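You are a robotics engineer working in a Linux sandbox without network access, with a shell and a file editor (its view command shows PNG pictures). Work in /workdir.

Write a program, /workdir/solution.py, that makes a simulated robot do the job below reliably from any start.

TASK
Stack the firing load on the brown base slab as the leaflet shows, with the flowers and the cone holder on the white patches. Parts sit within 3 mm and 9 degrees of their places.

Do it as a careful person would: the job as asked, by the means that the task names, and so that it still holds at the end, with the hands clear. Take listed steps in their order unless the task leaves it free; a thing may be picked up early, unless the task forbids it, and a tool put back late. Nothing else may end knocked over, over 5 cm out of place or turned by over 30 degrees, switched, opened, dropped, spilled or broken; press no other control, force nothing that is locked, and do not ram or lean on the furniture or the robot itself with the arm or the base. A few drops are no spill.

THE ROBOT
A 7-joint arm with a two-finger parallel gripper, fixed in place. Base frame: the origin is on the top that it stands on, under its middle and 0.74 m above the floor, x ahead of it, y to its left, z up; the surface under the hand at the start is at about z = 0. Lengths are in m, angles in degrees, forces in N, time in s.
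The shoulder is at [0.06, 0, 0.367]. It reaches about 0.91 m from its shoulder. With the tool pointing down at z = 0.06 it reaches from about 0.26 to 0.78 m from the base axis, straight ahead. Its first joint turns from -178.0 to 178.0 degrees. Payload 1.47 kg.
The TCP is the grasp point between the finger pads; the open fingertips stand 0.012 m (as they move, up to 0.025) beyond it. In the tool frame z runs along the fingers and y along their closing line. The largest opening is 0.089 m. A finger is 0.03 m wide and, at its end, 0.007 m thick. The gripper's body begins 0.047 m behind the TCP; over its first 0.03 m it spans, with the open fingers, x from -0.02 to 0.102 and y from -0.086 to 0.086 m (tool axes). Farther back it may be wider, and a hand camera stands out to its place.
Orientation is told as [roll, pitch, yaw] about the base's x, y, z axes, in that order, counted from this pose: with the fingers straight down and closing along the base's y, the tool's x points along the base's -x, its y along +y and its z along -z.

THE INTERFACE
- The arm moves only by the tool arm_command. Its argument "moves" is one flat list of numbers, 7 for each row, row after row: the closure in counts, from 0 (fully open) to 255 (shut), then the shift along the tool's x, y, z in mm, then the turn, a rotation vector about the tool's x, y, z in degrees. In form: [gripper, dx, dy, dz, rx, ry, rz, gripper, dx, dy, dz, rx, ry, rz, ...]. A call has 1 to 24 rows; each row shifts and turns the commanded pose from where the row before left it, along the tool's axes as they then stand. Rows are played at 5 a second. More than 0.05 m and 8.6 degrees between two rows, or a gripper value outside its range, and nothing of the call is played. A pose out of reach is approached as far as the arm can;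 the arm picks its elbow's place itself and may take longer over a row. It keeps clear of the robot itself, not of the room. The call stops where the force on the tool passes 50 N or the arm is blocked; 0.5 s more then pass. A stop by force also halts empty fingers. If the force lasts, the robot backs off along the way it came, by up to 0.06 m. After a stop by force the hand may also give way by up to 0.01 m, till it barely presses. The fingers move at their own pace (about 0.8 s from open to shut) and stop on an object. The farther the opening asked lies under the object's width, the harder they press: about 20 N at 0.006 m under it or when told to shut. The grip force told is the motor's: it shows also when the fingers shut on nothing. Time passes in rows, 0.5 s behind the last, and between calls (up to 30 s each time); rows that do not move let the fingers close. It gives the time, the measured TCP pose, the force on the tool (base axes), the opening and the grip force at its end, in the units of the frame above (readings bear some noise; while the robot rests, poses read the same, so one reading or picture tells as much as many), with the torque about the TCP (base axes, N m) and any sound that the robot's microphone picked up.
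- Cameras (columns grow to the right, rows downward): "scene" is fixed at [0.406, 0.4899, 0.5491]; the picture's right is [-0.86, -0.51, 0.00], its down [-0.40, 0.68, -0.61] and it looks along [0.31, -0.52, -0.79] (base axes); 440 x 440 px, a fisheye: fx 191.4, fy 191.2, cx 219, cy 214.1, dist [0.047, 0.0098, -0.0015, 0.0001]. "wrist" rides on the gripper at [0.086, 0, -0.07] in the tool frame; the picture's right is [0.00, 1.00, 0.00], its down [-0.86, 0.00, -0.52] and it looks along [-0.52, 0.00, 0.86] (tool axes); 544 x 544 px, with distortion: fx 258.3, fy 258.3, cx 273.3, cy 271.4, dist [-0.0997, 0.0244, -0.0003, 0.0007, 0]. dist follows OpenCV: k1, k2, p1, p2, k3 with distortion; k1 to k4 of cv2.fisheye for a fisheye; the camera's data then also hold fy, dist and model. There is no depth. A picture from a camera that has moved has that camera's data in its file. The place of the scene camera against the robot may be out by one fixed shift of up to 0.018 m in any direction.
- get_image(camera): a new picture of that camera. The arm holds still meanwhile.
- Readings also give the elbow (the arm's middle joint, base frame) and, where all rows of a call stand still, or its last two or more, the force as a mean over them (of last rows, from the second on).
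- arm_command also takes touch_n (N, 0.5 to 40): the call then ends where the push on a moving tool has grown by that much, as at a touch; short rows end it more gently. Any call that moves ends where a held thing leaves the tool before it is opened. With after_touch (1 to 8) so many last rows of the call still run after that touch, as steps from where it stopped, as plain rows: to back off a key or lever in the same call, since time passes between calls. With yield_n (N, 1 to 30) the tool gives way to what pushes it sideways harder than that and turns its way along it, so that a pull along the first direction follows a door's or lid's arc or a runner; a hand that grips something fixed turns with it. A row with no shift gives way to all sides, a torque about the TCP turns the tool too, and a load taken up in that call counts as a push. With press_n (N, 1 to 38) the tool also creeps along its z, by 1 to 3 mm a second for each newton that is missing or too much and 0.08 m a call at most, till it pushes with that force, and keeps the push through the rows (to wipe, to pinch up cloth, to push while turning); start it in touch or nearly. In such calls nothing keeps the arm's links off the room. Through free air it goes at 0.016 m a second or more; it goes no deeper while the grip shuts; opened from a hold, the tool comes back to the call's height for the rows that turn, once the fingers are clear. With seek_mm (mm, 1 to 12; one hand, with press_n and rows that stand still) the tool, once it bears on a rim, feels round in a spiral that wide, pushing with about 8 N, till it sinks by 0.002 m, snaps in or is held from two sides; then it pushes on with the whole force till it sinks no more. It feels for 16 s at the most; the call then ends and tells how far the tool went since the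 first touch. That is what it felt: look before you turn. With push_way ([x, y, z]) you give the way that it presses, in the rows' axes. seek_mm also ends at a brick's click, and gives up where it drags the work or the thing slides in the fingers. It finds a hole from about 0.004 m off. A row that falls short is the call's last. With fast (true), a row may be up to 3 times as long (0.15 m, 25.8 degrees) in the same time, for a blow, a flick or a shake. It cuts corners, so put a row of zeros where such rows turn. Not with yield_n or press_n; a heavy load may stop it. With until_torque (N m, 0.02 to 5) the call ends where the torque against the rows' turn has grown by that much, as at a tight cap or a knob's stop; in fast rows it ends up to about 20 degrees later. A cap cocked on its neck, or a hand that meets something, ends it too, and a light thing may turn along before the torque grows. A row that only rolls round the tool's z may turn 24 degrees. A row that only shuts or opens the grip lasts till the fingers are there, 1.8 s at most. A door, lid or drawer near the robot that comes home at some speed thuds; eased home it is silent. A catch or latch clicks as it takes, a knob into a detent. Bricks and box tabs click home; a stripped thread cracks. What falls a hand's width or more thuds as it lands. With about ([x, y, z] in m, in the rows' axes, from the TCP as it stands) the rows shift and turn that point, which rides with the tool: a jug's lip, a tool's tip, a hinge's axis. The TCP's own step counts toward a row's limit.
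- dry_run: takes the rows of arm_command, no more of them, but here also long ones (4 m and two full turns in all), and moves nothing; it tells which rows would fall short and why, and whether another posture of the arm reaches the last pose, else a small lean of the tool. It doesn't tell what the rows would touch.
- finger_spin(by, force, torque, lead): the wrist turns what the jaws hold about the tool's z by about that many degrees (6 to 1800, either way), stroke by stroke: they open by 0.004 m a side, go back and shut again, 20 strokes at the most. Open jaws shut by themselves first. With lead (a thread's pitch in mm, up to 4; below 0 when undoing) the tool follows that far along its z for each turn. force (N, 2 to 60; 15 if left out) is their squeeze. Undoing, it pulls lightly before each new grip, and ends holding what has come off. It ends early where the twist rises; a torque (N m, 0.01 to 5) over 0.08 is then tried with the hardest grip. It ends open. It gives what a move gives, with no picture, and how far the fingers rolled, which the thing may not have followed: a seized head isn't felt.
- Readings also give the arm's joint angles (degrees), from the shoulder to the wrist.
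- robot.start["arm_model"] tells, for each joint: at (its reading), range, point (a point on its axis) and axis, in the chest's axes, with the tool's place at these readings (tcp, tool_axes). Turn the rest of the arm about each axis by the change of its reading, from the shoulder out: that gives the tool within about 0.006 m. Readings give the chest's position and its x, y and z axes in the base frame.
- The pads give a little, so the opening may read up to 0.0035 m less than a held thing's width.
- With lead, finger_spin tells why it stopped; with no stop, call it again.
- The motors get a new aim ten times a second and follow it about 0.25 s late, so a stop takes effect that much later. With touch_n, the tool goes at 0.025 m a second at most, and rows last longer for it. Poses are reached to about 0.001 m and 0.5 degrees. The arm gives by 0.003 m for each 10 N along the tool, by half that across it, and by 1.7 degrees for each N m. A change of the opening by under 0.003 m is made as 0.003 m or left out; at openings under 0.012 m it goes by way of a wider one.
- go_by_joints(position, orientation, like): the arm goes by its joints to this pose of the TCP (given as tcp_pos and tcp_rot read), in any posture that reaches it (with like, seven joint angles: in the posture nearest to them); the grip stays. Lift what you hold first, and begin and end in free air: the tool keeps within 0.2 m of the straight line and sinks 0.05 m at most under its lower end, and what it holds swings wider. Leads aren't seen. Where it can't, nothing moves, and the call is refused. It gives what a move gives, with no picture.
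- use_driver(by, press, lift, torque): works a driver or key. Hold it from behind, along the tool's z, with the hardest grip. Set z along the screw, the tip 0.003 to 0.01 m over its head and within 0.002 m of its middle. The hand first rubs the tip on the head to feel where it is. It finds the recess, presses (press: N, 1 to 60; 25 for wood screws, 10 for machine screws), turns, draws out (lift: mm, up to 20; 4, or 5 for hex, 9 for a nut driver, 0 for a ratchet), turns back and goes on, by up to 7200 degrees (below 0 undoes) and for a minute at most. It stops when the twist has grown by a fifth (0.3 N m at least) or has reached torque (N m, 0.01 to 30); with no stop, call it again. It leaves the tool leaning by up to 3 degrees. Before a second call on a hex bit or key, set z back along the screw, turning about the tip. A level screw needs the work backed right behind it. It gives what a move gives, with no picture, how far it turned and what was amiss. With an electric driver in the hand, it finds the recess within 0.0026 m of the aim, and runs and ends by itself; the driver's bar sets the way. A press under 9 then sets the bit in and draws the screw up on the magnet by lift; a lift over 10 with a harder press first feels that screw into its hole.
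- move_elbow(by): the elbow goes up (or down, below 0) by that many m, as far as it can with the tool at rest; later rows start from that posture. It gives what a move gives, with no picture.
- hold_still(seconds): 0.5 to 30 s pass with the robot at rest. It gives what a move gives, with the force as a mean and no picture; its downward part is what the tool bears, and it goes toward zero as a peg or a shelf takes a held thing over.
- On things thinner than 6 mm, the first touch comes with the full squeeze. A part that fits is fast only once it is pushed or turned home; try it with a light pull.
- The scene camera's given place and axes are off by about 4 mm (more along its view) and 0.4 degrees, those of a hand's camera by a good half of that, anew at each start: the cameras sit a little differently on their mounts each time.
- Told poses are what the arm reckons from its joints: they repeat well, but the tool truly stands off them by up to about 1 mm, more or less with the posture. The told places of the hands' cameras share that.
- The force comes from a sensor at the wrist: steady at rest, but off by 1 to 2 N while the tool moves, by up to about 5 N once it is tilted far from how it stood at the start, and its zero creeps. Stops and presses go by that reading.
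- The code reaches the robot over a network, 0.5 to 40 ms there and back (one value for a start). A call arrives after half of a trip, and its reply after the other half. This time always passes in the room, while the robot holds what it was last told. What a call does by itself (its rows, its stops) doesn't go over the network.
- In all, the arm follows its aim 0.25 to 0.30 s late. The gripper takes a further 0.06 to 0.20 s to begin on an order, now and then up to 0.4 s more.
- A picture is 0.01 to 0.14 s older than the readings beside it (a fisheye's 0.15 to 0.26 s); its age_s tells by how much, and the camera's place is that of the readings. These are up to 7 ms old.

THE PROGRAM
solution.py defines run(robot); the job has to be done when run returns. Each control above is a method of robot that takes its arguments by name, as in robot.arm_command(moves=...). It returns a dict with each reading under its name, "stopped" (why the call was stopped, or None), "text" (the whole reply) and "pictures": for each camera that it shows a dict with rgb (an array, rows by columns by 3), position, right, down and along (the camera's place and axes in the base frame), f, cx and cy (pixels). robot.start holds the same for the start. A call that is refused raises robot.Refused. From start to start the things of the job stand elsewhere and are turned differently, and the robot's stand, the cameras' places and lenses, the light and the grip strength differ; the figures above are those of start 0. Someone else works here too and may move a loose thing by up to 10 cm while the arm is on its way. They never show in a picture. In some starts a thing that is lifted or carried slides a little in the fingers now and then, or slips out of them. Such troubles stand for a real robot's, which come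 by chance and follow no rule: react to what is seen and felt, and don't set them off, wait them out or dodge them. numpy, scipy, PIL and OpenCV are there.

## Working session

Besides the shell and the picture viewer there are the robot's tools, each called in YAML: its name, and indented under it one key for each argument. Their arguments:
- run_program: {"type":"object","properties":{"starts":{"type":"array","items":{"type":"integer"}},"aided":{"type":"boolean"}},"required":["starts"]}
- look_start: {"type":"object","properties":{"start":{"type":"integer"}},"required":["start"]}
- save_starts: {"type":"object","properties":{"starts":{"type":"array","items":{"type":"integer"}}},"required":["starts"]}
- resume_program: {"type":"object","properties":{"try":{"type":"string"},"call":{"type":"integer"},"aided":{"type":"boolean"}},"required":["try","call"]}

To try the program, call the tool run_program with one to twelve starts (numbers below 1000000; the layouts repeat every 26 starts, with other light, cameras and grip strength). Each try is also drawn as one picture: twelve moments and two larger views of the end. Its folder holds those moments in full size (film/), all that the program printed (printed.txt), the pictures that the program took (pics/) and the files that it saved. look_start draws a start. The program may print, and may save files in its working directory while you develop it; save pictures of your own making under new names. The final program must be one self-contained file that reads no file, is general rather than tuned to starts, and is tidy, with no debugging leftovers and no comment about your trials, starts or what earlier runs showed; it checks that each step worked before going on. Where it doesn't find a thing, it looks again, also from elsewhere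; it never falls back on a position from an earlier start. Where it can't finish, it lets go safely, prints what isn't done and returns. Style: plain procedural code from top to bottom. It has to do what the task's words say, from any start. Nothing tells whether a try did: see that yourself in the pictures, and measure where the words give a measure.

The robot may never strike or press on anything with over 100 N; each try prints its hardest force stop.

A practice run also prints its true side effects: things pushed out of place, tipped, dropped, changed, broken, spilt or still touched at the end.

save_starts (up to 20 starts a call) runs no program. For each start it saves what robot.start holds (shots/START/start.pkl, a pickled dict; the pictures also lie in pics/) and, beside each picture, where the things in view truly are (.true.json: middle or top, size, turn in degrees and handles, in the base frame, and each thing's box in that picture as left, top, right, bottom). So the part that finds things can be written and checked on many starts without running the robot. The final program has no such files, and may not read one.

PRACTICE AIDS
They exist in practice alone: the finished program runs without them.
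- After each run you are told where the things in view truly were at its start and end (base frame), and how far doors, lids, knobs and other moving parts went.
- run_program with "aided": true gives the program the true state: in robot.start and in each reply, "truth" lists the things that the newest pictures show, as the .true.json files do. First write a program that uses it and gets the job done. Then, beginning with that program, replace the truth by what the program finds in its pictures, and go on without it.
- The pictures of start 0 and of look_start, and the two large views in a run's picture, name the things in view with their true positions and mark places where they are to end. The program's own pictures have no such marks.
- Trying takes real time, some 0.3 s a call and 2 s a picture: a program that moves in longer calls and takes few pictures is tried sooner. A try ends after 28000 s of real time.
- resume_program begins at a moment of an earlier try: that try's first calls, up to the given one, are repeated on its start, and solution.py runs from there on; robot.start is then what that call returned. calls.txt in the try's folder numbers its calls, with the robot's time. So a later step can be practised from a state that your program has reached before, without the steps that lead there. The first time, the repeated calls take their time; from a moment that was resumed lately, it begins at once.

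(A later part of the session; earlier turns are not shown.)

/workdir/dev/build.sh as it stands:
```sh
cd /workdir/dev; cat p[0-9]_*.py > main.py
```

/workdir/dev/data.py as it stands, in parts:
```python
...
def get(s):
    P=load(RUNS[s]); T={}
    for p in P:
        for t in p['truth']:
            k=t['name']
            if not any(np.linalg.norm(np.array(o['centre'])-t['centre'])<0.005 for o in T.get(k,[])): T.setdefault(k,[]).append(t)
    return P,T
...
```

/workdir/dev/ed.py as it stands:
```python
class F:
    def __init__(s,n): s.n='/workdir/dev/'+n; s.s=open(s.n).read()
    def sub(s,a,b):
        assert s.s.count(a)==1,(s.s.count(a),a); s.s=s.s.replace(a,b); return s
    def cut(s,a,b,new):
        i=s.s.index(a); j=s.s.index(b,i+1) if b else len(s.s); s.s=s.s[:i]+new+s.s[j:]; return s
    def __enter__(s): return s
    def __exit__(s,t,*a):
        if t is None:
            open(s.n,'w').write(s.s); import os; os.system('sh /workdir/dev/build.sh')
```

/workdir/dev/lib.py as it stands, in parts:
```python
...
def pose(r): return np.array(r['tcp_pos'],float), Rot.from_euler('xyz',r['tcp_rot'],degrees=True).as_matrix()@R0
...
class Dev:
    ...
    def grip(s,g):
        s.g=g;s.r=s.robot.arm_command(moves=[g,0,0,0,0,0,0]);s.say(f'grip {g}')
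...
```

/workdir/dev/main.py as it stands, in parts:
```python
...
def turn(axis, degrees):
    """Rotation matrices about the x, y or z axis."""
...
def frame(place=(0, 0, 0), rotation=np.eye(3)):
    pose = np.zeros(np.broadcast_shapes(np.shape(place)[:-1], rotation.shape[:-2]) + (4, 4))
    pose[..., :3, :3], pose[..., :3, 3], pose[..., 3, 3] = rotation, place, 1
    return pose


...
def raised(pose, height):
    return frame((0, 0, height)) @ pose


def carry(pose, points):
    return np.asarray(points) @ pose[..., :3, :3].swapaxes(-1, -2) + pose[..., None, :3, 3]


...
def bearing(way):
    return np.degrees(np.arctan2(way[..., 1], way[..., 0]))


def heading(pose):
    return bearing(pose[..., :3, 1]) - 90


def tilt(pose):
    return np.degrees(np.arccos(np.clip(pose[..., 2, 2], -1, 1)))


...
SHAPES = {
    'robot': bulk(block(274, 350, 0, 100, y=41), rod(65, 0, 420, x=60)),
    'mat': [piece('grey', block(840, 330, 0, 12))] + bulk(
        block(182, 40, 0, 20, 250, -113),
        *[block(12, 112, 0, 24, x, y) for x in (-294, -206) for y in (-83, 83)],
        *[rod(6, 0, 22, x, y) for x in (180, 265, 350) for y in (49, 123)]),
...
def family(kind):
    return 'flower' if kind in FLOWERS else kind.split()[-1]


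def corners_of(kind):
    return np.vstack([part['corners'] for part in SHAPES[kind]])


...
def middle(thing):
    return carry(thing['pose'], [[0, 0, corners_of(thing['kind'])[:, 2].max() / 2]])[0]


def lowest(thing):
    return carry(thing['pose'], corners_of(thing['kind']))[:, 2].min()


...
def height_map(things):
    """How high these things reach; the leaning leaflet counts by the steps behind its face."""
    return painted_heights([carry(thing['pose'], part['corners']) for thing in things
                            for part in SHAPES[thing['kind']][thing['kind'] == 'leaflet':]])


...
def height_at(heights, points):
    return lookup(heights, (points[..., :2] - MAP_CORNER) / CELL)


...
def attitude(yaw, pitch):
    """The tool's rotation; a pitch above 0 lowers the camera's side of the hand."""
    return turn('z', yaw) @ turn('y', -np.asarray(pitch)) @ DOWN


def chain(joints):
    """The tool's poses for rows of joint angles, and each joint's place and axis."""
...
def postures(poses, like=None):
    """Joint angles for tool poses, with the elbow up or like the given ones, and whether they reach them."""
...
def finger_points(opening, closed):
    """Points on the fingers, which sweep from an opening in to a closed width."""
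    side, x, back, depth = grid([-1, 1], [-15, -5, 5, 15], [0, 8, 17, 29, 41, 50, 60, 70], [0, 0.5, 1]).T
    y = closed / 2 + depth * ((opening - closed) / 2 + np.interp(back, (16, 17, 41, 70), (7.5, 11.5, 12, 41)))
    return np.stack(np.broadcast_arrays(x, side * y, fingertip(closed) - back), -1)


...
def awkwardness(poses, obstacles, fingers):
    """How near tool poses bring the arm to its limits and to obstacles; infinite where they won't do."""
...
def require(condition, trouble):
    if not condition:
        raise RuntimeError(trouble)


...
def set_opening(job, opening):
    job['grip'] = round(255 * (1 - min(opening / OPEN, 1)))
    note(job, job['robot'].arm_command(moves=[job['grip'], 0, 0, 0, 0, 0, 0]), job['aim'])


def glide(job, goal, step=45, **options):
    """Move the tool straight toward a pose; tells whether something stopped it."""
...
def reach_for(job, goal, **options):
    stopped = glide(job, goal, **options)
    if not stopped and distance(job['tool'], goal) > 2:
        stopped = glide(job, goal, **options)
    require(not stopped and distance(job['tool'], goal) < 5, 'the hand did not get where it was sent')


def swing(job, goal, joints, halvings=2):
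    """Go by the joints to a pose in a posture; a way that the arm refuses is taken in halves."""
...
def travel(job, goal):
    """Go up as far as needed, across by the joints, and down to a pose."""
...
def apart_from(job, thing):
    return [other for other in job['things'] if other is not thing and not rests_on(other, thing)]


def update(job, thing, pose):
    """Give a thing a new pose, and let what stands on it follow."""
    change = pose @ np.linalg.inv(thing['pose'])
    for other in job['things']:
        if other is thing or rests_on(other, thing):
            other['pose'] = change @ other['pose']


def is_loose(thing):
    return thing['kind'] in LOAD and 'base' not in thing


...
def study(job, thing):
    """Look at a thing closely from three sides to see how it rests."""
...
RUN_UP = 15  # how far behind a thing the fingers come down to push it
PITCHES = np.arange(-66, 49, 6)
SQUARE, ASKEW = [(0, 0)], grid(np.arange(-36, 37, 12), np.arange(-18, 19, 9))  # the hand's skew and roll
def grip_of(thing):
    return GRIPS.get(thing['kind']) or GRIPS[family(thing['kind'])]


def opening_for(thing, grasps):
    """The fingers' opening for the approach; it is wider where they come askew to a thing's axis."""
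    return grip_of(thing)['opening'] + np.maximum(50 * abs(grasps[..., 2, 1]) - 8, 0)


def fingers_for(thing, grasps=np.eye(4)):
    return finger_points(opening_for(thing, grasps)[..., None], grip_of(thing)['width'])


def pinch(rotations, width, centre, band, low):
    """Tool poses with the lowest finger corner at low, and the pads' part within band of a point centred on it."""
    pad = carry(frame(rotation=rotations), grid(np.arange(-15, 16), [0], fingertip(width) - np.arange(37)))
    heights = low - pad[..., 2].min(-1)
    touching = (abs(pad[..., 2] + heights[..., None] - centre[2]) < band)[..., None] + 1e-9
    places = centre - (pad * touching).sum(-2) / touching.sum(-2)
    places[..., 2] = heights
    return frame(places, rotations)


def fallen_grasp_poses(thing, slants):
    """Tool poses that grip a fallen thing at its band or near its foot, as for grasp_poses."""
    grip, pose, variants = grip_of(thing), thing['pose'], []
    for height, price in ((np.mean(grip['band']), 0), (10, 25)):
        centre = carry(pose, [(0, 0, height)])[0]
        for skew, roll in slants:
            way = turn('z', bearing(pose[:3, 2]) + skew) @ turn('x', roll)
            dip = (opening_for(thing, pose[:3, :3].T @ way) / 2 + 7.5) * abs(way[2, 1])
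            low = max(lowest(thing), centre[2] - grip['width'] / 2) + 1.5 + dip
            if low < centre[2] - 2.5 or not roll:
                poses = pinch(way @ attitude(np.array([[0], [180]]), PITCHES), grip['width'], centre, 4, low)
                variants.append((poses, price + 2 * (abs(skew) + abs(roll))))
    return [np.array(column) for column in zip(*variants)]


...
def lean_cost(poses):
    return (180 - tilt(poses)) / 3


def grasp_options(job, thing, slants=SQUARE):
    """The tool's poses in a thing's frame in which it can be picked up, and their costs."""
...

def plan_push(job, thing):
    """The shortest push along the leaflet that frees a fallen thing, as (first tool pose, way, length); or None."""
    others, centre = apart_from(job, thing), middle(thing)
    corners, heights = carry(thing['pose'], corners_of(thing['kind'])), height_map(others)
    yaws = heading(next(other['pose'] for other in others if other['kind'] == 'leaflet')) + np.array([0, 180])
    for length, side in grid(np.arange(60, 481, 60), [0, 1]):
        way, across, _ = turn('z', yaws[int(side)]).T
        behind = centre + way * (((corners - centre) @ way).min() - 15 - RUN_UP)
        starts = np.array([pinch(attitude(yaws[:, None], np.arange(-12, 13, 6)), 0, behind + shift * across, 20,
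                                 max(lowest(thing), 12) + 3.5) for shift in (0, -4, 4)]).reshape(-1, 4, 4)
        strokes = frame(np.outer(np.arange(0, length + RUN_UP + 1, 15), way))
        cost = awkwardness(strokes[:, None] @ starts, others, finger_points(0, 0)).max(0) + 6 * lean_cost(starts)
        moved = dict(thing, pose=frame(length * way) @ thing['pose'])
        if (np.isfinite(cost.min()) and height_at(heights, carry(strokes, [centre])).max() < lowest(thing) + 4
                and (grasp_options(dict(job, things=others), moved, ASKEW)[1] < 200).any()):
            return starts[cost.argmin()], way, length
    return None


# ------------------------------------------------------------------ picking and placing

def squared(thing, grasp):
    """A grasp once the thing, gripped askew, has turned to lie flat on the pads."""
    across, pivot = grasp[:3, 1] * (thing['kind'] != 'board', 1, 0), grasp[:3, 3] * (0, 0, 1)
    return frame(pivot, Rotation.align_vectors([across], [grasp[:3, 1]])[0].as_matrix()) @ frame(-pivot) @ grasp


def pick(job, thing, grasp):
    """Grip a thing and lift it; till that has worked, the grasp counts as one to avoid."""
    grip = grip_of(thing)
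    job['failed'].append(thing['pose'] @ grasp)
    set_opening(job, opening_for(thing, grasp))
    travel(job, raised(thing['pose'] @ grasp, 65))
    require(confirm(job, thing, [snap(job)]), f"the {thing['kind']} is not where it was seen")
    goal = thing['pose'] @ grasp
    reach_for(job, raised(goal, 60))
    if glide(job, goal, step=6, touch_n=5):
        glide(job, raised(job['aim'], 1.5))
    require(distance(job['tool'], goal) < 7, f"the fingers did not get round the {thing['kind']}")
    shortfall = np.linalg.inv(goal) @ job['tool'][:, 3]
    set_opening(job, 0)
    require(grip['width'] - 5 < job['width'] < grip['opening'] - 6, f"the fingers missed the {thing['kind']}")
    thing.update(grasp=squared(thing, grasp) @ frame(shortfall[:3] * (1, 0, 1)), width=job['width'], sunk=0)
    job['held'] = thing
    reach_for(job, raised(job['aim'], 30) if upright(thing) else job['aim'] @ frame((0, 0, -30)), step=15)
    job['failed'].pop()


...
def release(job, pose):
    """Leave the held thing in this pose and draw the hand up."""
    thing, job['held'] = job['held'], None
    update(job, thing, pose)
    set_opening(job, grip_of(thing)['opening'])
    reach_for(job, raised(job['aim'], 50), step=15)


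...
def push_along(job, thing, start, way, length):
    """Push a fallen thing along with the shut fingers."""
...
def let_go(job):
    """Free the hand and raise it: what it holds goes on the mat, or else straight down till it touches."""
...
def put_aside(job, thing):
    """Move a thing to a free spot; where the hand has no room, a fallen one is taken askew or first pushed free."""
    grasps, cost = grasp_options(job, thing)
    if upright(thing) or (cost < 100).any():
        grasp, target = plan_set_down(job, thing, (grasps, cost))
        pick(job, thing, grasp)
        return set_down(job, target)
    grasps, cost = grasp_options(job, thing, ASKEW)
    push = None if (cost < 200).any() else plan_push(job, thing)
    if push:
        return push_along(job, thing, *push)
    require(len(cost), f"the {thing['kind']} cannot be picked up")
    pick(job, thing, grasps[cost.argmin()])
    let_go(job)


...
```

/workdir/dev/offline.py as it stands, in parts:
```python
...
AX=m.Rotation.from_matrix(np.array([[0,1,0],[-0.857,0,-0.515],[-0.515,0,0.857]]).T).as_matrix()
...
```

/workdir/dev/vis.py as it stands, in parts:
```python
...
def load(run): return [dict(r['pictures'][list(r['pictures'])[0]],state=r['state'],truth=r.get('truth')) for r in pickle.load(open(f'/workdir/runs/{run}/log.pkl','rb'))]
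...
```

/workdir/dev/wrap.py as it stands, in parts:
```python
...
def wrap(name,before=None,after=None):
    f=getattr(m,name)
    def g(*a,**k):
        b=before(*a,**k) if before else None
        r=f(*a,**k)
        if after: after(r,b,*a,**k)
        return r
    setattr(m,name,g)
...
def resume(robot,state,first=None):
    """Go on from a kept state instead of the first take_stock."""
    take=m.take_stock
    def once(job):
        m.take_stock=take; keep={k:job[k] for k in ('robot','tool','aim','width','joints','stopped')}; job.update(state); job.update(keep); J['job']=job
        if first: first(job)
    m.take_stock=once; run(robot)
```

View /workdir/runs/052_start4025/film.png

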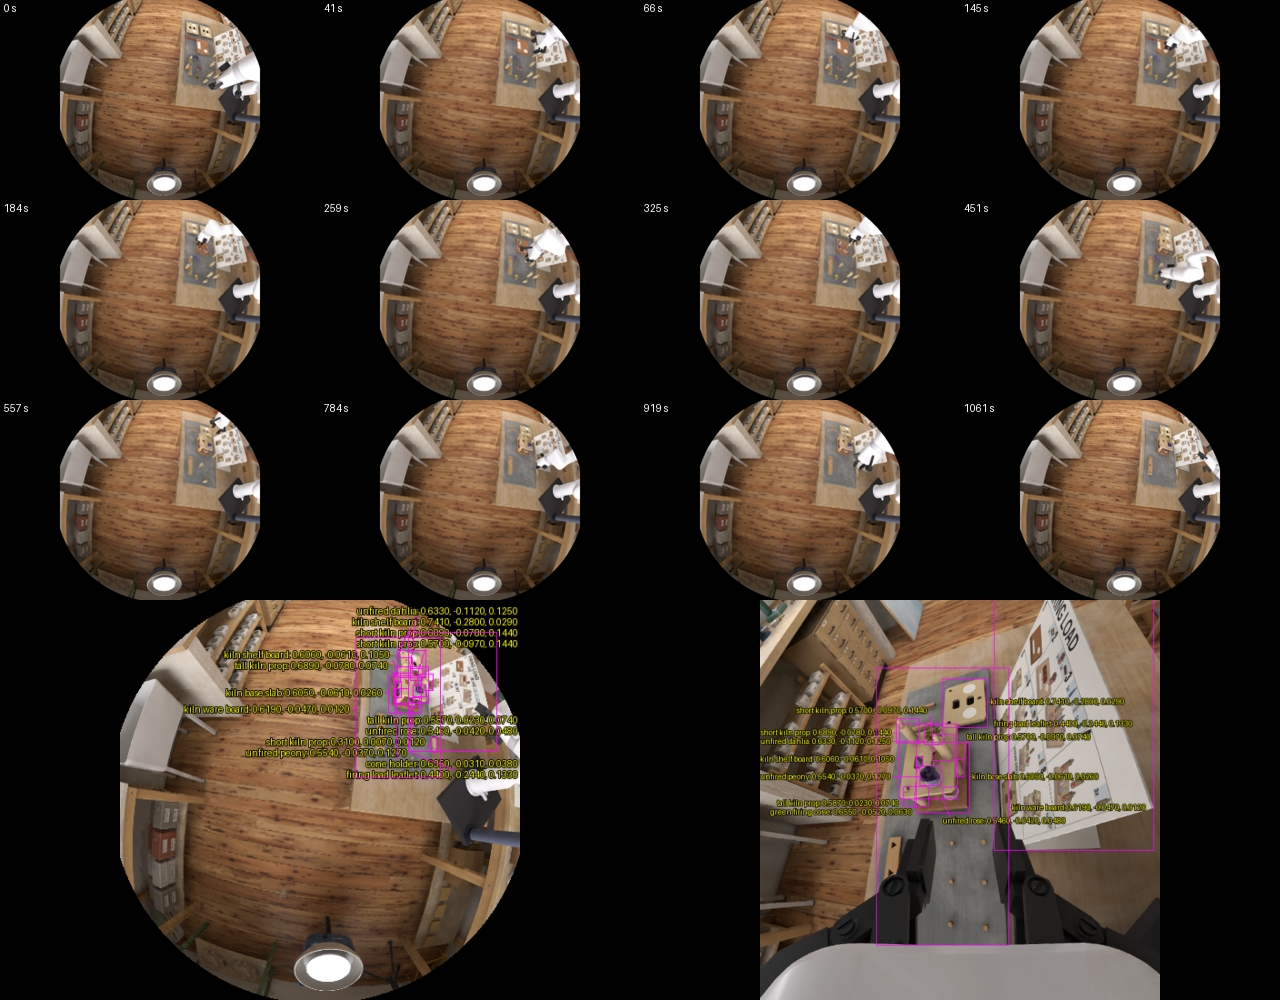

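```bash
cd /workdir; ls runs/052_start4025 runs/052_start4025/film; sed -n '515,530p;570,580p' runs/052_start4025/calls.txt | cut -c1-200; sed -n '60,74p' runs/052_start4025/calls.txt | cut -c1-200; ls dev/old | head -30
```

```text
runs/052_start4025:
calls.txt
film
film.png
log.pkl
pics
printed.txt
solution.py
trace.txt

runs/052_start4025/film:
00_0s.png
01_41s.png
02_66s.png
03_145s.png
04_184s.png
05_259s.png
06_325s.png
07_451s.png
08_557s.png
09_784s.png
10_919s.png
11_1061s.png
515 795.2 s arm_command
516 796.5 s go_by_joints
517 797.3 s arm_command
518 798.3 s hold_still
519 798.3 s get_image
520 804.7 s arm_command
521 806.7 s arm_command
522 810.0 s go_by_joints
523 811.8 s arm_command
524 813.3 s hold_still
525 814.1 s arm_command
526 815.6 s hold_still
527 816.3 s arm_command
528 817.2 s arm_command
529 818.5 s arm_command
530 822.6 s go_by_joints
570 889.7 s arm_command
571 892.9 s go_by_joints
572 895.5 s arm_command
573 896.5 s hold_still
574 896.5 s get_image
575 897.4 s arm_command
576 898.7 s arm_command
577 899.4 s arm_command
578 901.9 s arm_command
579 905.6 s go_by_joints
580 906.6 s hold_still
60 110.7 s go_by_joints
61 111.7 s hold_still
62 111.7 s get_image
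63 128.0 s arm_command
64 131.7 s go_by_joints
65 132.4 s arm_command
66 133.5 s hold_still
67 133.5 s get_image
68 134.5 s arm_command
69 137.4 s arm_command
70 139.3 s arm_command
71 140.5 s arm_command
72 141.7 s arm_command
73 143.2 s go_by_joints
74 144.2 s arm_command
p1_geometry.py
p2_vision.py
p3_arm.py
p4_look.py
p5_job.py
pics.py
```

```bash
cd /workdir/runs/052_start4025/film; python -c "
import cv2,numpy as np
ims=[cv2.imread(f) for f in ('09_784s.png','10_919s.png','11_1061s.png')]
print(ims[0].shape)
h,w=ims[0].shape[:2]
cv2.imwrite('/tmp/o.png',np.hstack([cv2.resize(i[int(h*.05):int(h*.65),int(w*.55):],None,fx=900/h*1.2,fy=900/h*1.2,interpolation=cv2.INTER_CUBIC) for i in ims]))"; cd /workdir/dev; cat > t_052.py <<'E'
from offline import *
np.set_printoptions(precision=1,suppress=True,linewidth=200)
L=pickle.load(open('/workdir/runs/052_start4025/log.pkl','rb')); S=L['states']; print(sorted(S))
for c in sorted(S):
    job=S[c]; t=[t for t in job['things'] if m.is_loose(t) and 'prop' in t['kind']][0]
    if not t.get('studied') or c<50: continue
    for name,sl in (('sq',m.SQUARE),('ask',m.ASKEW)):
        g,cost=m.grasp_options(job,t,sl)
        for i in np.argsort(cost)[:3]:
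            T=t['pose']@g[i]; q,_=m.postures(T[None]); print(c,name,round(cost[i]),T[:3,3],'z',T[:3,2]*10,'q',q[0],'wrist',m.chain(q)[1][0,5],'elbow',m.chain(q)[1][0,3])
print(m.carry(job['things'][2]['pose'],m.SHAPES['leaflet'][0]['corners'])[[0,1,4,5]])
E
python t_052.py
```

```text
(400, 640, 3)
[25, 39, 49, 64, 99, 113, 147, 161, 197, 211]
64 ask 100 [297.2   8.3  37.1] z [ 6.4 -3.  -7.1] q [  32.7   23.6   -2.   170.8 -134.3   53.5 -138.8] wrist [194.3  78.6 263.5] elbow [200.1  87.8 614.5]
64 ask 101 [302.2   4.1  35.2] z [ 2.5  2.1 -9.5] q [  -0.5   17.1    1.5  160.   136.7   16.5 -102.6] wrist [291.2   4.  293.4] elbow [196.4   0.1 631.6]
64 ask 101 [302.2   4.1  35.2] z [ 2.5  2.1 -9.5] q [ -0.5  17.1   1.5 160.  136.7  16.5  77.4] wrist [291.2   4.  293.4] elbow [196.4   0.1 631.6]
113 ask 101 [302.1   4.   35.2] z [ 2.5  2.  -9.5] q [ -0.7  17.1   1.5 160.  137.1  16.4  77.2] wrist [291.2   3.8 293.4] elbow [196.5  -0.2 631.5]
113 ask 118 [302.1   4.   35.2] z [ 2.5  2.  -9.5] q [  -0.7   17.1    1.5  160.   137.1   16.4 -102.8] wrist [291.2   3.8 293.4] elbow [196.5  -0.2 631.5]
113 ask 137 [315.3  -8.7  36.1] z [ 7.1 -4.4 -5.6] q [  41.2   33.8   -2.4  165.9 -120.3   63.1 -136.8] wrist [189.1 101.5 232.9] elbow [216.7 134.4 581.4]
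161 ask 103 [302.4   4.2  35.3] z [ 2.5  2.1 -9.5] q [  -0.5   17.1    1.5  159.9  136.7   16.4 -102.6] wrist [291.3   4.1 293.4] elbow [196.5   0.1 631.5]
161 ask 138 [315.6  -8.4  36.1] z [ 7.1 -4.3 -5.6] q [  41.8   33.8   -2.8  165.9 -120.5   63.  -136.6] wrist [189.  101.4 232.8] elbow [215.8 135.8 581.2]
161 ask 139 [297.4   8.4  37.1] z [ 6.4 -3.  -7.1] q [  32.7   23.6   -2.   170.7 -134.2   53.5 -138.8] wrist [194.5  78.7 263.6] elbow [200.1  87.7 614.6]
211 ask 138 [315.3  -8.5  36.1] z [ 7.1 -4.3 -5.6] q [  41.6   33.8   -2.6  165.9 -120.4   63.1 -136.6] wrist [188.9 101.4 232.8] elbow [216.1 135.3 581.3]
211 ask 140 [297.1   8.4  37.1] z [ 6.4 -3.  -7.1] q [  32.6   23.6   -1.8  170.7 -134.1   53.5 -138.8] wrist [194.3  78.8 263.6] elbow [200.2  87.5 614.6]
211 ask 141 [302.1   4.1  35.3] z [ 2.5  2.  -9.5] q [ -0.6  17.1   1.5 160.  136.8  16.5  77.3] wrist [291.1   4.  293.5] elbow [196.4   0.  631.6]
[[ 639.7 -334.9    0.5]
 [ 544.7 -430.6  265.1]
 [ 341.6  -39.     0.5]
 [ 246.6 -134.6  265.1]]
```

```bash
cd /workdir/dev; cat > t_q.py <<'E'
from offline import *
np.set_printoptions(precision=0,suppress=True,linewidth=200)
T=[];N=[]
for d in sorted(glob.glob('/workdir/runs/051_*')+glob.glob('/workdir/runs/044_*')):
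    for f in sorted(glob.glob(d+'/pics/*wrist.json'))[1:260]:
        p=json.load(open(f)); ax=np.array([p['right'],p['down'],p['along']],float).T
        T.append(m.frame(1000*np.array(p['position']),m.Rotation.from_matrix(ax).as_matrix())@np.linalg.inv(m.frame((86,0,-70),AX))); N.append(d[-4:]+':'+os.path.basename(f)[:3])
T=np.array(T); q,ok=m.postures(T); print(len(T),ok.mean())
for j in range(7): print(j+1,np.percentile(q[:,j],[0,0.2,1,5,50,95,99,99.8,100]))
for i in np.argsort(-abs(q[:,4]))[:25]: print(N[i],q[i],T[i,:3,3],round(180-m.tilt(T[i])))
print(np.histogram(abs(q[:,4]),np.arange(0,181,15))[0])
E
python t_q.py; cd /workdir; cat > solution.py <<'E'
import sys,pickle; sys.path.insert(0,'/workdir/dev'); import wrap, numpy as np
m=wrap.m
def noted(r,b,job,reading,goal):
    q,ok=m.postures(job['tool'][None]); wrap.say('  at',job['tool'][:3,3].round(),'real',job['joints'].round(),'wrist',m.chain(job['joints'][None])[1][0,5].round(),'model',q[0].round())
def run(robot):
    S=pickle.load(open('/workdir/runs/052_start4025/log.pkl','rb'))['states']
    def first(job):
        job.update(grip=255,held=None); wrap.wrap('note',after=noted)
        t=[t for t in job['things'] if m.is_loose(t) and 'prop' in t['kind']][0]
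        g,c=m.grasp_options(job,t,m.ASKEW); m.set_opening(job,38)
        for i in np.argsort(c)[[1,0]]:
            T=t['pose']@g[i]; wrap.say('TRY',T[:3,3],T[:3,2]*10,m.postures(T[None])[0][0])
            try:
                m.travel(job,m.raised(T,300)); 
                for h in (250,200,150,100): m.reach_for(job,m.raised(T,h))
            except RuntimeError as e: wrap.say(e)
            m.glide(job,m.raised(job['aim'],380-job['aim'][2,3]))
        raise wrap.Done
    wrap.resume(robot,S[64],first)
E
```

```text
2349 1.0
1 [-82. -71. -55. -45.  -1.  63.  90. 101. 107.]
2 [-22. -21. -20. -13.  22.  49.  65.  73.  76.]
3 [-14.  -2.  -1.  -0.   0.   0.   0.   0.   2.]
4 [ 43.  46.  49.  60. 114. 153. 158. 161. 171.]
5 [-104.  -88.  -78.  -42.    0.   21.   45.   51.  139.]
6 [-74.  16.  22.  27.  48.  79.  84.  91.  95.]
7 [-170. -148. -141. -130.    9.  117.  135.  147.  152.]
4026:503 [  29.   10.    2.  158.  139.   38. -170.] [344. 241. 106.] 48
2006:483 [  -5.   17.   -1.  143. -104.   33.  151.] [ 478. -107.  106.] 42
4018:303 [-40.  25.  -0. 121. -91.  34. 130.] [ 439. -432.  172.] 48
4018:309 [-40.  24.  -0. 121. -91.  35. 130.] [ 439. -429.  174.] 48
4025:328 [ -0.  19.  -0. 127. -89.  27. 124.] [601. -54. 174.] 42
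4028:332 [ -1.  20.  -0. 125. -89.  28. 124.] [608. -60. 173.] 42
4025:322 [ -0.  19.  -0. 127. -88.  27. 123.] [601. -53. 172.] 42
4021:366 [ -1.  20.  -0. 126. -88.  27. 123.] [608. -61. 173.] 42
4024:332 [ -1.  20.  -0. 126. -88.  28. 123.] [607. -60. 173.] 42
4021:373 [ -1.  20.  -0. 126. -88.  27. 122.] [608. -61. 175.] 42
2009:374 [ -1.  20.  -0. 126. -88.  27. 123.] [605. -58. 172.] 42
4028:326 [ -1.  21.  -0. 125. -88.  27. 122.] [609. -59. 172.] 42
2005:302 [ -1.  20.  -0. 125. -88.  27. 123.] [608. -60. 172.] 42
4024:326 [ -1.  21.  -0. 125. -87.  27. 122.] [609. -60. 171.] 42
2005:309 [ -1.  20.  -0. 126. -87.  27. 122.] [608. -59. 174.] 42
4022:311 [ -1.  20.  -0. 125. -87.  27. 122.] [608. -61. 173.] 42
4022:304 [ -1.  21.  -0. 125. -87.  27. 122.] [610. -62. 172.] 42
2009:380 [ -1.  20.  -0. 126. -87.  27. 122.] [605. -57. 175.] 42
2012:309 [ -1.  20.  -0. 125. -87.  28. 122.] [608. -60. 173.] 42
2012:302 [ -1.  21.  -0. 125. -87.  28. 122.] [608. -61. 172.] 42
2011:378 [-42.  22.  -0. 124. -84.  30. 122.] [ 432. -412.  171.] 42
2011:384 [-41.  21.  -0. 124. -82.  30. 121.] [ 433. -411.  174.] 42
2010:350 [ 50.  23.  -0. 121. -81.  31. 121.] [472. 389. 171.] 42
2010:357 [ 50.  23.  -0. 122. -81.  31. 121.] [471. 388. 173.] 42
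2004:307 [ -6.  22.  -1. 123. -79.  18. 105.] [623. -70. 174.] 36
[1931  153  153   77    7   24    3    0    0    1    0    0]
```

```bash
cd /workdir/dev; cat > e4.py <<'E'
from ed import F
with F('p5_job.py') as f:
    f.cut('def opening_for(thing, grasps):','def pinch(','''def opening_for(thing, grasps):
    """The fingers' opening for the approach; it is wider where they come askew to a thing's axis."""
    return grip_of(thing)['opening'] + np.maximum(52 * abs(grasps[..., 2, 1]) - 8, 0)


def is_endwise(grasps):
    return abs(grasps[..., 2, 1]) > 0.9


def width_for(thing, grasps):
    return np.where(is_endwise(grasps), grip_of(thing)['band'][1], grip_of(thing)['width'])


def fingers_for(thing, grasps=np.eye(4)):
    return finger_points(opening_for(thing, grasps)[..., None], width_for(thing, grasps)[..., None])


''')
    f.sub('''    return [np.array(column) for column in zip(*variants)]
''','''    if slants is ASKEW and family(thing['kind']) == 'prop':  # endwise, by its foot and its shoulder above the pin
        centre = carry(pose, [(0, 0, grip['band'][1] / 2)])[0] + (0, 0, 10)
        ways = attitude(bearing(pose[:3, 2]) + np.array([[90], [270]]), np.clip(PITCHES, -18, 18))
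        variants.append((pinch(ways, grip['band'][1], centre, 2.5, centre[2] - 2.5), 10))
    return [np.array(column) for column in zip(*variants)]
''')
    f.sub('''    across, pivot = grasp[:3, 1] * (thing['kind'] != 'board', 1, 0), grasp[:3, 3] * (0, 0, 1)
''','''    across, pivot = grasp[:3, 1] * (thing['kind'] != 'board', 1, is_endwise(grasp)), grasp[:3, 3] * (0, 0, 1)
''')
    f.sub('''    grip = grip_of(thing)
    job['failed'].append(thing['pose'] @ grasp)
''','''    job['failed'].append(thing['pose'] @ grasp)
''')
    f.sub('''    require(grip['width'] - 5 < job['width'] < grip['opening'] - 6, f"the fingers missed the {thing['kind']}")
    thing.update(grasp=squared(thing, grasp) @ frame(shortfall[:3] * (1, 0, 1)), width=job['width'], sunk=0)
''','''    grasp = squared(thing, grasp) @ frame(shortfall[:3] * (1, 0, 1))
    require(width_for(thing, grasp) - 5 < job['width'] < opening_for(thing, grasp) - 6,
            f"the fingers missed the {thing['kind']}")
    thing.update(grasp=grasp, width=job['width'], sunk=0)
''')
    f.sub('''    set_opening(job, grip_of(thing)['opening'])
    reach_for(job, raised(job['aim'], 50), step=15)''','''    set_opening(job, opening_for(thing, thing['grasp']))
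    reach_for(job, raised(job['aim'], 50), step=15)''')
E
PYTHONPATH=. python e4.py; awk 'length > 120' main.py; python t_052.py | head -6
cd /workdir; cat > solution.py <<'E'
import sys,pickle; sys.path.insert(0,'/workdir/dev'); import wrap, numpy as np
m=wrap.m; ON=[False]
def noted(r,b,job,reading,goal):
    if ON[0]: q,ok=m.postures(job['tool'][None]); wrap.say('  at',job['tool'][:3,3].round(),'real',job['joints'].round(),'wrist',m.chain(job['joints'][None])[1][0,5].round(),'model',q[0].round())
wrap.wrap('note',after=noted)
wrap.wrap('push_along',before=lambda job,t,start,way,length:wrap.say('PUSH',start[:3,3],way,length))
def run(robot):
    S=pickle.load(open('/workdir/runs/052_start4025/log.pkl','rb'))['states']
    def first(job):
        job.update(grip=215,held=None); m.let_go(job)
        t=[t for t in job['things'] if m.is_loose(t) and 'prop' in t['kind']][0]
        m.push_along(job,t,*m.plan_push(job,t)); m.study(job,t)
        g,c=m.grasp_options(job,t,m.ASKEW); c[m.is_endwise(g)]=999; m.set_opening(job,38); ON[0]=True
        for i in np.argsort(c)[[2,1,0]]:
            T=t['pose']@g[i]; wrap.say('TRY',T[:3,3],T[:3,2]*10,m.postures(T[None])[0][0])
            try:
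                m.travel(job,m.raised(T,300)); 
                for h in (250,200,150,110): m.reach_for(job,m.raised(T,h))
            except RuntimeError as e: wrap.say(e)
            m.glide(job,m.raised(job['aim'],380-job['aim'][2,3]))
            m.swing(job,m.frame((450,100,400),m.attitude(180,0)),m.postures(m.frame((450,100,400),m.attitude(180,0))[None])[0][0])
        ON[0]=False
    wrap.resume(robot,S[39],first)
E
```

```text
[25, 39, 49, 64, 99, 113, 147, 161, 197, 211]
64 ask 60 [317.    2.1  45.5] z [ 1.4  1.5 -9.8] q [-32.8  19.8  17.9 173.1 -14.9 -18.2 132.2] wrist [206.2 -31.7 276.5] elbow [191.8 -65.6 625.7]
64 ask 60 [317.    2.1  45.5] z [ 1.4  1.5 -9.8] q [-32.8  19.8  17.9 173.1 -14.9 -18.2 -47.8] wrist [206.2 -31.7 276.5] elbow [191.8 -65.6 625.7]
64 ask 100 [297.2   8.3  37.1] z [ 6.4 -3.  -7.1] q [  32.7   23.6   -2.   170.8 -134.3   53.5 -138.8] wrist [194.3  78.6 263.5] elbow [200.1  87.8 614.5]
113 ask 75 [316.9   2.   45.5] z [ 1.5  1.5 -9.8] q [-32.2  19.8  17.2 173.1 -15.4 -18.4 -47. ] wrist [205.8 -32.2 276.3] elbow [192.1 -64.9 625.7]
113 ask 75 [316.9   2.   45.5] z [ 1.5  1.5 -9.8] q [-32.2  19.8  17.2 173.1 -15.4 -18.4 133. ] wrist [205.8 -32.2 276.3] elbow [192.1 -64.9 625.7]
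```

```bash
cd /workdir/dev; cat > t_052b.py <<'E'
from offline import *
np.set_printoptions(precision=0,suppress=True,linewidth=200)
S=pickle.load(open('/workdir/runs/052_start4025/log.pkl','rb'))['states']
job=S[39]; t=[t for t in job['things'] if m.is_loose(t) and 'prop' in t['kind']][0]; others=m.apart_from(job,t)
way=job['things'][2]['pose'][:3,0]
for L in (-480,-450,-420,-390,0,30,60,90,120,150,180):
    mv=dict(t,pose=m.frame(L*way)@t['pose']); g,c=m.grasp_options(dict(job,things=others),mv,m.ASKEW); e=m.is_endwise(g)
    print(L,m.middle(mv),end=' ')
    for sel in (e,~e):
        if sel.any():
            i=np.flatnonzero(sel)[c[sel].argmin()]; T=mv['pose']@g[i]; print('|',round(c[i]),f'lean {180-m.tilt(T):.0f}',m.postures(T[None])[0][0],end=' ')
        else: print('| --',end=' ')
    print()
for r in (320,300,280,260,250,240):
    T=m.frame((r,0,45),m.attitude(180,0)); print(r,*m.postures(T[None]))
E
python t_052b.py
```

```text
-480 [ 736. -415.   13.] | -- | 187 lean 43 [-27.  90.  -1.  31. -50.  37.  93.] 
-450 [ 715. -394.   13.] | -- | 158 lean 43 [-26.  77.  -2.  54. -60.  31. 107.] 
-420 [ 694. -373.   13.] | -- | -- 
-390 [ 672. -351.   13.] | 58 lean 12 [-33.  74.   0.  48.  14.  57. -86.] | -- 
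0 [396. -77.  13.] | -- | -- 
30 [374. -55.  13.] | -- | -- 
60 [353. -34.  13.] | -- | -- 
90 [332. -13.  13.] | -- | 116 lean 56 [  41.   34.   -2.  166. -120.   63. -137.] 
120 [310.   8.  13.] | 60 lean 12 [-31.  20.  16. 173. -17. -18. -46.] | 95 lean 45 [  32.   23.   -1.  170. -133.   53. -139.] 
150 [289.  29.  13.] | 23 lean 18 [  8.  14.  -0. 161. -29.  22.  -9.] | 55 lean 18 [  6.  16.   1. 162. 139.  17.  92.] 
180 [268.  50.  13.] | 29 lean 18 [ 14.  13.  -0. 163. -26.  21.  -6.] | 62 lean 22 [  7.  15.   0. 166. 109.  22. 122.] 
320 [[  0.  14.   0. 168.   0.  -3.   0.]] [ True]
300 [[ -0.  13.   0. 172.   0.  -5.   0.]] [ True]
280 [[ -0.  12.   0. 175.   0.  -8.   0.]] [False]
260 [[ -0.  11.   0. 175.   0. -10.   0.]] [False]
250 [[ -0.  10.   0. 175.   0. -11.   0.]] [False]
240 [[ -0.   9.   0. 175.   0. -12.   0.]] [False]
```

```bash
cd /workdir/dev; cat > e5.py <<'E'
from ed import F
with F('p5_job.py') as f:
    f.cut('def plan_push(job, thing):','# ------------------------------------------------------------------ picking and placing','''def plan_push(job, thing):
    """The push along the leaflet after which a fallen thing is easiest to grip: cost, first tool pose, way, length."""
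    others, centre, plans = apart_from(job, thing), middle(thing), [(np.inf,)]
    corners, heights = carry(thing['pose'], corners_of(thing['kind'])), height_map(others)
    yaws = heading(next(other['pose'] for other in others if other['kind'] == 'leaflet')) + np.array([0, 180])
    for way, across, _ in turn('z', yaws).swapaxes(1, 2):
        behind = centre + way * (((corners - centre) @ way).min() - 15 - RUN_UP)
        starts = np.array([pinch(attitude(yaws[:, None], np.arange(-18, 19, 6)), 0, behind + shift * across, 20,
                                 max(lowest(thing), 12) + 3.5) for shift in (0, -4, 4)]).reshape(-1, 4, 4)
        cost = np.zeros(len(starts))
        for length in range(-RUN_UP, 500, 15):
            stroke = frame((RUN_UP + length) * way)
            cost = np.maximum(cost, awkwardness(stroke @ starts, others, finger_points(0, 0)) + 6 * lean_cost(starts))
            if np.isinf(cost.min()) or height_at(heights, centre + max(length, 0) * way) > lowest(thing) + 4:
                break
            if length > 0 and length % 30 == 0:
                moved = dict(thing, pose=frame(length * way) @ thing['pose'])
                grasp_cost = grasp_options(dict(job, things=others), moved, ASKEW)[1].min(initial=np.inf)
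                plans.append((grasp_cost + length / 6, starts[cost.argmin()], way, length))
    return min(plans, key=lambda plan: plan[0])


''')
    f.sub('''    push = None if (cost < 200).any() else plan_push(job, thing)
    if push:
        return push_along(job, thing, *push)
''','''    if not (cost < 80).any():
        push_cost, *push = plan_push(job, thing)
        if push_cost + 30 < cost.min(initial=np.inf):
            return push_along(job, thing, *push)
''')
E
PYTHONPATH=. python e5.py; awk 'length > 120' main.py; cat > t_052c.py <<'E'
from offline import *
import time
S=pickle.load(open('/workdir/runs/052_start4025/log.pkl','rb'))['states']
for c in (39,64):
    job=S[c]; t=[t for t in job['things'] if m.is_loose(t) and 'prop' in t['kind']][0]; t0=time.time(); p=m.plan_push(job,t); print(p[0],p[1][:3,3],180-m.tilt(p[1]),p[2:],time.time()-t0)
E
python t_052c.py; cd /workdir; sed -i 's/m.push_along(job,t,\*m.plan_push(job,t))/m.push_along(job,t,*m.plan_push(job,t)[1:])/' solution.py; sed -i 's/for i in np.argsort(c)\[\[2,1,0\]\]/for i in np.argsort(c)[[4,2,0]]/' solution.py
```

```text
48.16020023232426 [ 444.53 -119.57   39.76] 0.0 (array([-0.71,  0.7 ,  0.  ]), 150) 21.334415197372437
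23.614969057704165 [358.38 -36.15  39.76] 0.0 (array([-0.71,  0.7 ,  0.  ]), 30) 19.328288316726685
```

resume_program:
  try: "051_start4025"
  call: 455
  aided: false

```text
start 4025: the program ran to its end; ended at 958 s after 158 calls; force stops 0; side effects: none; picture: runs/053_start4025/film.png
truly, at the start (base frame, m): kiln base slab middle [0.605, -0.061, 0.026], turned 136.0 degrees; tall kiln prop middle [0.404, 0.027, 0.056], turned -63.0 degrees; tall kiln prop middle [0.344, 0.131, 0.056], turned 169.0 degrees; tall kiln prop middle [0.295, 0.081, 0.056], turned -124.0 degrees; kiln shelf board middle [0.856, -0.161, 0.029], turned 136.0 degrees; short kiln prop middle [0.456, -0.085, 0.047], turned 155.0 degrees; short kiln prop middle [0.521, 0.252, 0.047], turned -52.0 degrees; short kiln prop middle [0.326, 0.2, 0.047], turned 8.0 degrees; kiln shelf board middle [0.741, -0.28, 0.029], turned 136.0 degrees; unfired rose middle [0.45, 0.16, 0.03], turned 136.0 degrees; unfired dahlia middle [0.401, 0.237, 0.028], turned 31.0 degrees; unfired peony middle [0.55, 0.106, 0.03], turned -32.0 degrees; cone holder middle [0.756, -0.025, 0.02], turned -150.0 degrees; green firing cone middle [0.468, 0.257, 0.041], turned 136.0 degrees; white firing cone middle [0.569, 0.16, 0.041], turned 136.0 degrees; blue firing cone middle [0.518, 0.208, 0.041], turned 136.0 degrees
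truly, at the end (base frame, m): kiln base slab middle [0.605, -0.061, 0.026], turned 136.0 degrees; tall kiln prop middle [0.689, -0.078, 0.074], turned 166.0 degrees; tall kiln prop middle [0.586, 0.023, 0.074], turned -30.0 degrees; kiln shelf board middle [0.605, -0.061, 0.105], turned 136.0 degrees; short kiln prop middle [0.586, 0.024, 0.144], turned 51.0 degrees; short kiln prop middle [0.57, -0.097, 0.144], turned -64.0 degrees; short kiln prop middle [0.69, -0.077, 0.144], turned 50.0 degrees; kiln shelf board middle [0.605, -0.06, 0.166], turned 136.0 degrees; unfired rose middle [0.546, -0.042, 0.048], turned 151.0 degrees; unfired peony middle [0.554, -0.037, 0.127], turned -35.0 degrees; cone holder middle [0.635, -0.031, 0.038], turned 135.0 degrees; blue firing cone middle [0.614, -0.011, 0.063], turned 135.0 degrees; kiln ware board middle [0.619, -0.047, 0.012], turned 136.0 degrees; firing load leaflet middle [0.424, -0.255, 0.133], turned 135.0 degrees
calls 158 pics 20 373s {'arm_command': 221, 'go_by_joints': 69, 'hold_still': 28, 'get_image': 14}
```

```bash
cd /workdir; cat runs/053_start4025/trace.txt | cut -c1-200 | grep -v "^\[[0-9]* p[0-9]* [0-9]*s\]   [a-z]* s[01]" | head -100
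```

```text
[1 p0 700s] PUSH [ 444.5 -119.6   39.8] [-0.7  0.7  0. ] 150
[25 p4 752s] study short prop s0.71 tilt 91
[26 p4 759s] TRY [276.   28.4  37.3] [ 6.  -2.3 -7.7] [  32.5   19.5   -0.3  172.7 -136.7   47.8   42.1]
[27 p4 760s]   at [299.  52. 400.] real [ 28. -27.   2. 131. -17. 101. -36.] wrist [288. 138. 643.] model [ 31. -27.   0. 131. -18. 101. -35.]
[28 p4 762s]   at [276.  28. 400.] real [ 33. -88.   6. 168. -26.  76. -95.] wrist [ 77.  36. 563.] model [ 32. -88.   7. 168. -25.  76. -96.]
[29 p4 763s]   at [277.  28. 337.] real [ 35. -96.   8. 180. -26.  75. -92.] wrist [ 78.  34. 502.] model [ 41. -96.   4. 175. -31.  78. -88.]
[30 p4 765s]   at [277.  30. 289.] real [ 105. -117.  -26.  181.  -70.  132.  -50.] wrist [113.  11. 488.] model [  57. -110.   -7.  175.  -45.   92.  -78.]
[31 p4 766s]   at [277.  30. 289.] real [ 105. -116.  -26.  181.  -70.  132.  -50.] wrist [113.  11. 488.] model [  57. -110.   -7.  175.  -45.   92.  -78.]
[32 p4 767s] OUT OF REACH nts allow a turn about the tool's z of: [220.0, -120.0]
chest position: [-0.0001, 0.0001, 0.367]
chest axes: [[1.0, 0.0, 0.0], [0.0, 1.0, 0.0], [0.0, 0.0, 1.0]]
[32 p4 767s]   at [277.  30. 289.] real [ 105. -116.  -26.  181.  -70.  132.  -50.] wrist [113.  11. 488.] model [  57. -110.   -7.  175.  -45.   92.  -78.]
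[33 p4 768s]   at [277.  30. 289.] real [ 105. -116.  -26.  181.  -70.  132.  -50.] wrist [113.  11. 488.] model [  57. -110.   -7.  175.  -45.   92.  -78.]
[34 p4 769s] OUT OF REACH nts allow a turn about the tool's z of: [220.0, -120.0]
chest position: [-0.0001, 0.0001, 0.367]
chest axes: [[1.0, 0.0, 0.0], [0.0, 1.0, 0.0], [0.0, 0.0, 1.0]]
[34 p4 769s]   at [276.  30. 288.] real [ 105. -116.  -27.  181.  -70.  132.  -50.] wrist [114.  13. 488.] model [  57. -110.   -6.  175.  -45.   93.  -78.]
[35 p4 771s]   at [276.  30. 288.] real [ 105. -116.  -27.  181.  -70.  132.  -50.] wrist [114.  13. 488.] model [  57. -110.   -6.  175.  -45.   93.  -78.]
[35 p4 771s]   REQ ('hold_still', '', [0.2757, 0.0301, 0.2877], [0.3, -0.9, 1.2], 0.0381)
[35 p4 771s] the hand did not get where it was sent
[36 p4 772s]   at [276.  31. 380.] real [112. -96. -15. 164. -58. 131. -46.] wrist [118.  13. 583.] model [ 35. -89.   6. 171. -27.  76. -93.]
[37 p4 775s]   at [451. 100. 400.] real [ 14. -15.   0. 120.   0.  75.  14.] wrist [378.  81. 647.] model [ 14. -15.  -0. 120.   0.  75.  14.]
[37 p4 775s] TRY [295.3  10.1  37.2] [ 6.4 -3.  -7.1] [  33.1   23.6   -1.6  170.9 -133.8   53.7 -138.7]
[38 p4 776s]   at [450. 100. 420.] real [ 14. -15.   0. 117.   0.  78.  14.] wrist [376.  81. 666.] model [ 14. -15.  -0. 117.  -0.  78.  14.]
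[39 p4 778s]   at [296.  10. 420.] real [ 26. -86.   7. 168. -30.  71.  82.] wrist [ 84.  38. 564.] model [ 26. -86.   7. 168. -29.  71.  82.]
[40 p4 779s]   at [295.  11. 336.] real [ 44. -95.  -2. 181. -44.  78.  98.] wrist [ 91.  24. 494.] model [ 40. -97.   2. 175. -39.  76.  94.]
[41 p4 780s] OUT OF REACH  allow a turn about the tool's z of: [50.0, -300.0]
chest position: [-0.0, 0.0002, 0.367]
chest axes: [[1.0, 0.0001, 0.0], [-0.0001, 1.0, 0.0], [0.0, 0.0, 1.0]]
[41 p4 780s]   at [296.  11. 306.] real [ 103. -115.  -26.  181.  -76.  133.  125.] wrist [113.  11. 489.] model [  51. -109.   -6.  175.  -50.   89.   99.]
[42 p4 782s]   at [296.  10. 306.] real [ 103. -115.  -26.  181.  -76.  133.  125.] wrist [113.  12. 489.] model [  51. -108.   -6.  175.  -49.   88.   99.]
[43 p4 782s] OUT OF REACH ints allow a turn about the tool's z of: [50.0, -300.0]
chest position: [-0.0001, 0.0001, 0.367]
chest axes: [[1.0, 0.0, 0.0], [0.0, 1.0, 0.0], [0.0, 0.0, 1.0]]
[43 p4 782s]   at [296.  10. 304.] real [ 105. -116.  -27.  181.  -77.  136.  126.] wrist [115.  13. 489.] model [  51. -108.   -6.  175.  -50.   88.   99.]
[44 p4 784s]   at [296.  10. 304.] real [ 105. -116.  -27.  181.  -77.  136.  126.] wrist [115.  13. 489.] model [  51. -108.   -6.  175.  -50.   88.   99.]
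[44 p4 784s]   REQ ('hold_still', '', [0.2956, 0.0105, 0.304], [0.0, -0.6, 1.3], 0.0381)
[44 p4 784s] the hand did not get where it was sent
[45 p4 785s]   at [295.  11. 380.] real [111. -99. -16. 166. -65. 135. 130.] wrist [118.  12. 568.] model [ 31. -90.   6. 174. -32.  71.  86.]
[46 p4 788s]   at [451. 100. 400.] real [ 14. -15.   1. 120.   0.  74.  14.] wrist [378.  81. 647.] model [ 14. -15.  -0. 120.   0.  75.  14.]
[46 p4 788s] TRY [279.7  26.2  33.4] [ 2.1  2.2 -9.5] [  5.9  16.5   0.6 162.5 138.7  17.2  91.6]
[47 p4 792s]   at [280.  26. 333.] real [  -7.  -69.   -0.  166.   15.   72. -147.] wrist [155. -13. 555.] model [  -6.  -69.   -1.  166.   14.   72. -146.]
[48 p4 793s]   at [279.  26. 284.] real [  -6.  -70.   -0.  174.   15.   65. -148.] wrist [154. -12. 506.] model [  -6.  -70.   -1.  174.   15.   65. -148.]
[49 p4 794s]   at [280.  26. 233.] real [ -12.  -66.    9.  181.   27.   57. -157.] wrist [157.   0. 459.] model [  -7.  -68.    2.  175.   19.   57. -151.]
[50 p4 794s] OUT OF REACH oints allow a turn about the tool's z of: [30.0, -10.0]
chest position: [-0.0001, 0.0001, 0.367]
chest axes: [[1.0, 0.0, 0.0], [0.0, 1.0, 0.0], [0.0, 0.0, 1.0]]
[50 p4 794s]   at [280.  26. 230.] real [ -15.  -67.   14.  181.   32.   58. -160.] wrist [159.   4. 457.] model [  -7.  -69.    3.  175.   20.   57. -152.]
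[51 p4 796s]   at [280.  26. 230.] real [ -15.  -67.   14.  181.   32.   58. -160.] wrist [159.   4. 457.] model [  -7.  -68.    3.  175.   20.   57. -152.]
[52 p4 797s] OUT OF REACH oints allow a turn about the tool's z of: [30.0, -10.0]
chest position: [-0.0001, 0.0001, 0.367]
chest axes: [[1.0, 0.0, 0.0], [0.0, 1.0, 0.0], [0.0, 0.0, 1.0]]
[52 p4 797s]   at [280.  26. 230.] real [ -15.  -67.   14.  181.   32.   58. -160.] wrist [159.   4. 457.] model [  -7.  -68.    3.  175.   20.   57. -152.]
[53 p4 798s]   at [280.  26. 230.] real [ -15.  -67.   14.  181.   32.   58. -160.] wrist [159.   4. 457.] model [  -7.  -68.    3.  175.   20.   57. -152.]
[53 p4 798s]   REQ ('hold_still', '', [0.2797, 0.0261, 0.2302], [-0.1, 0.0, -0.6], 0.0381)
[53 p4 798s] the hand did not get where it was sent
[54 p4 800s]   at [279.  25. 380.] real [ -19.  -67.    6.  157.   22.   82. -154.] wrist [155.  -6. 604.] model [  -6.  -67.   -2.  158.   13.   78. -145.]
[55 p4 804s]   at [451. 100. 400.] real [ 14. -15.   1. 120.   0.  74.  14.] wrist [376.  81. 647.] model [ 14. -15.   0. 120.  -0.  74.  14.]
[55 p4 804s] PICK short [287  28  13] y46 p12 lying
[64 p5 819s]  w52.2
[64 p5 819s]  SET DOWN [396.8 256.8  24.4] tilt 90
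[69 p6 828s]  hand s0.81 [0. 0. 0.] 
[71 p6 832s]  gap -0.3 [-0.  -0.4] 
[83 p9 846s] study short prop s0.80 tilt 90
[83 p9 846s] PICK short [379 226  24] y-118 p-42 lying
[93 p10 864s]  w24.1
[93 p10 864s]  SET DOWN [380.2 226.2  12. ] tilt 0
[98 p11 871s]  hand s0.56 [0. 0. 0.] 
[100 p11 876s]  gap 0.3 [-0.   0.1] 
[102 p11 878s] PICK short [380 226  47] y76 p0 
[112 p12 896s]  w24.8
[116 p13 902s]  hand s0.17 [0. 0. 0.] 
[118 p13 905s]  gap 16.2 [ 0.7 -0.2] 
[121 p13 908s]  gap 24.7 [-0.1  0. ] 
[124 p13 912s]  gap 16.2 [0.1 0. ] 
[128 p14 916s]  off [ 0.6 -0.7]
[128 p14 916s] CHECK
[135 p16 926s] PICK board [ 741 -278   28] y-224 p-18 
[144 p17 940s]  w25.2
[144 p17 940s]  peek
[151 p19 948s]  hand s0.98 [-0.8  0.2 -0.9] ry-0.1
[153 p19 954s]  gap -0.9 [0.3 1. ] 
[157 p20 957s]  off [ 0.5 -0.6]
```

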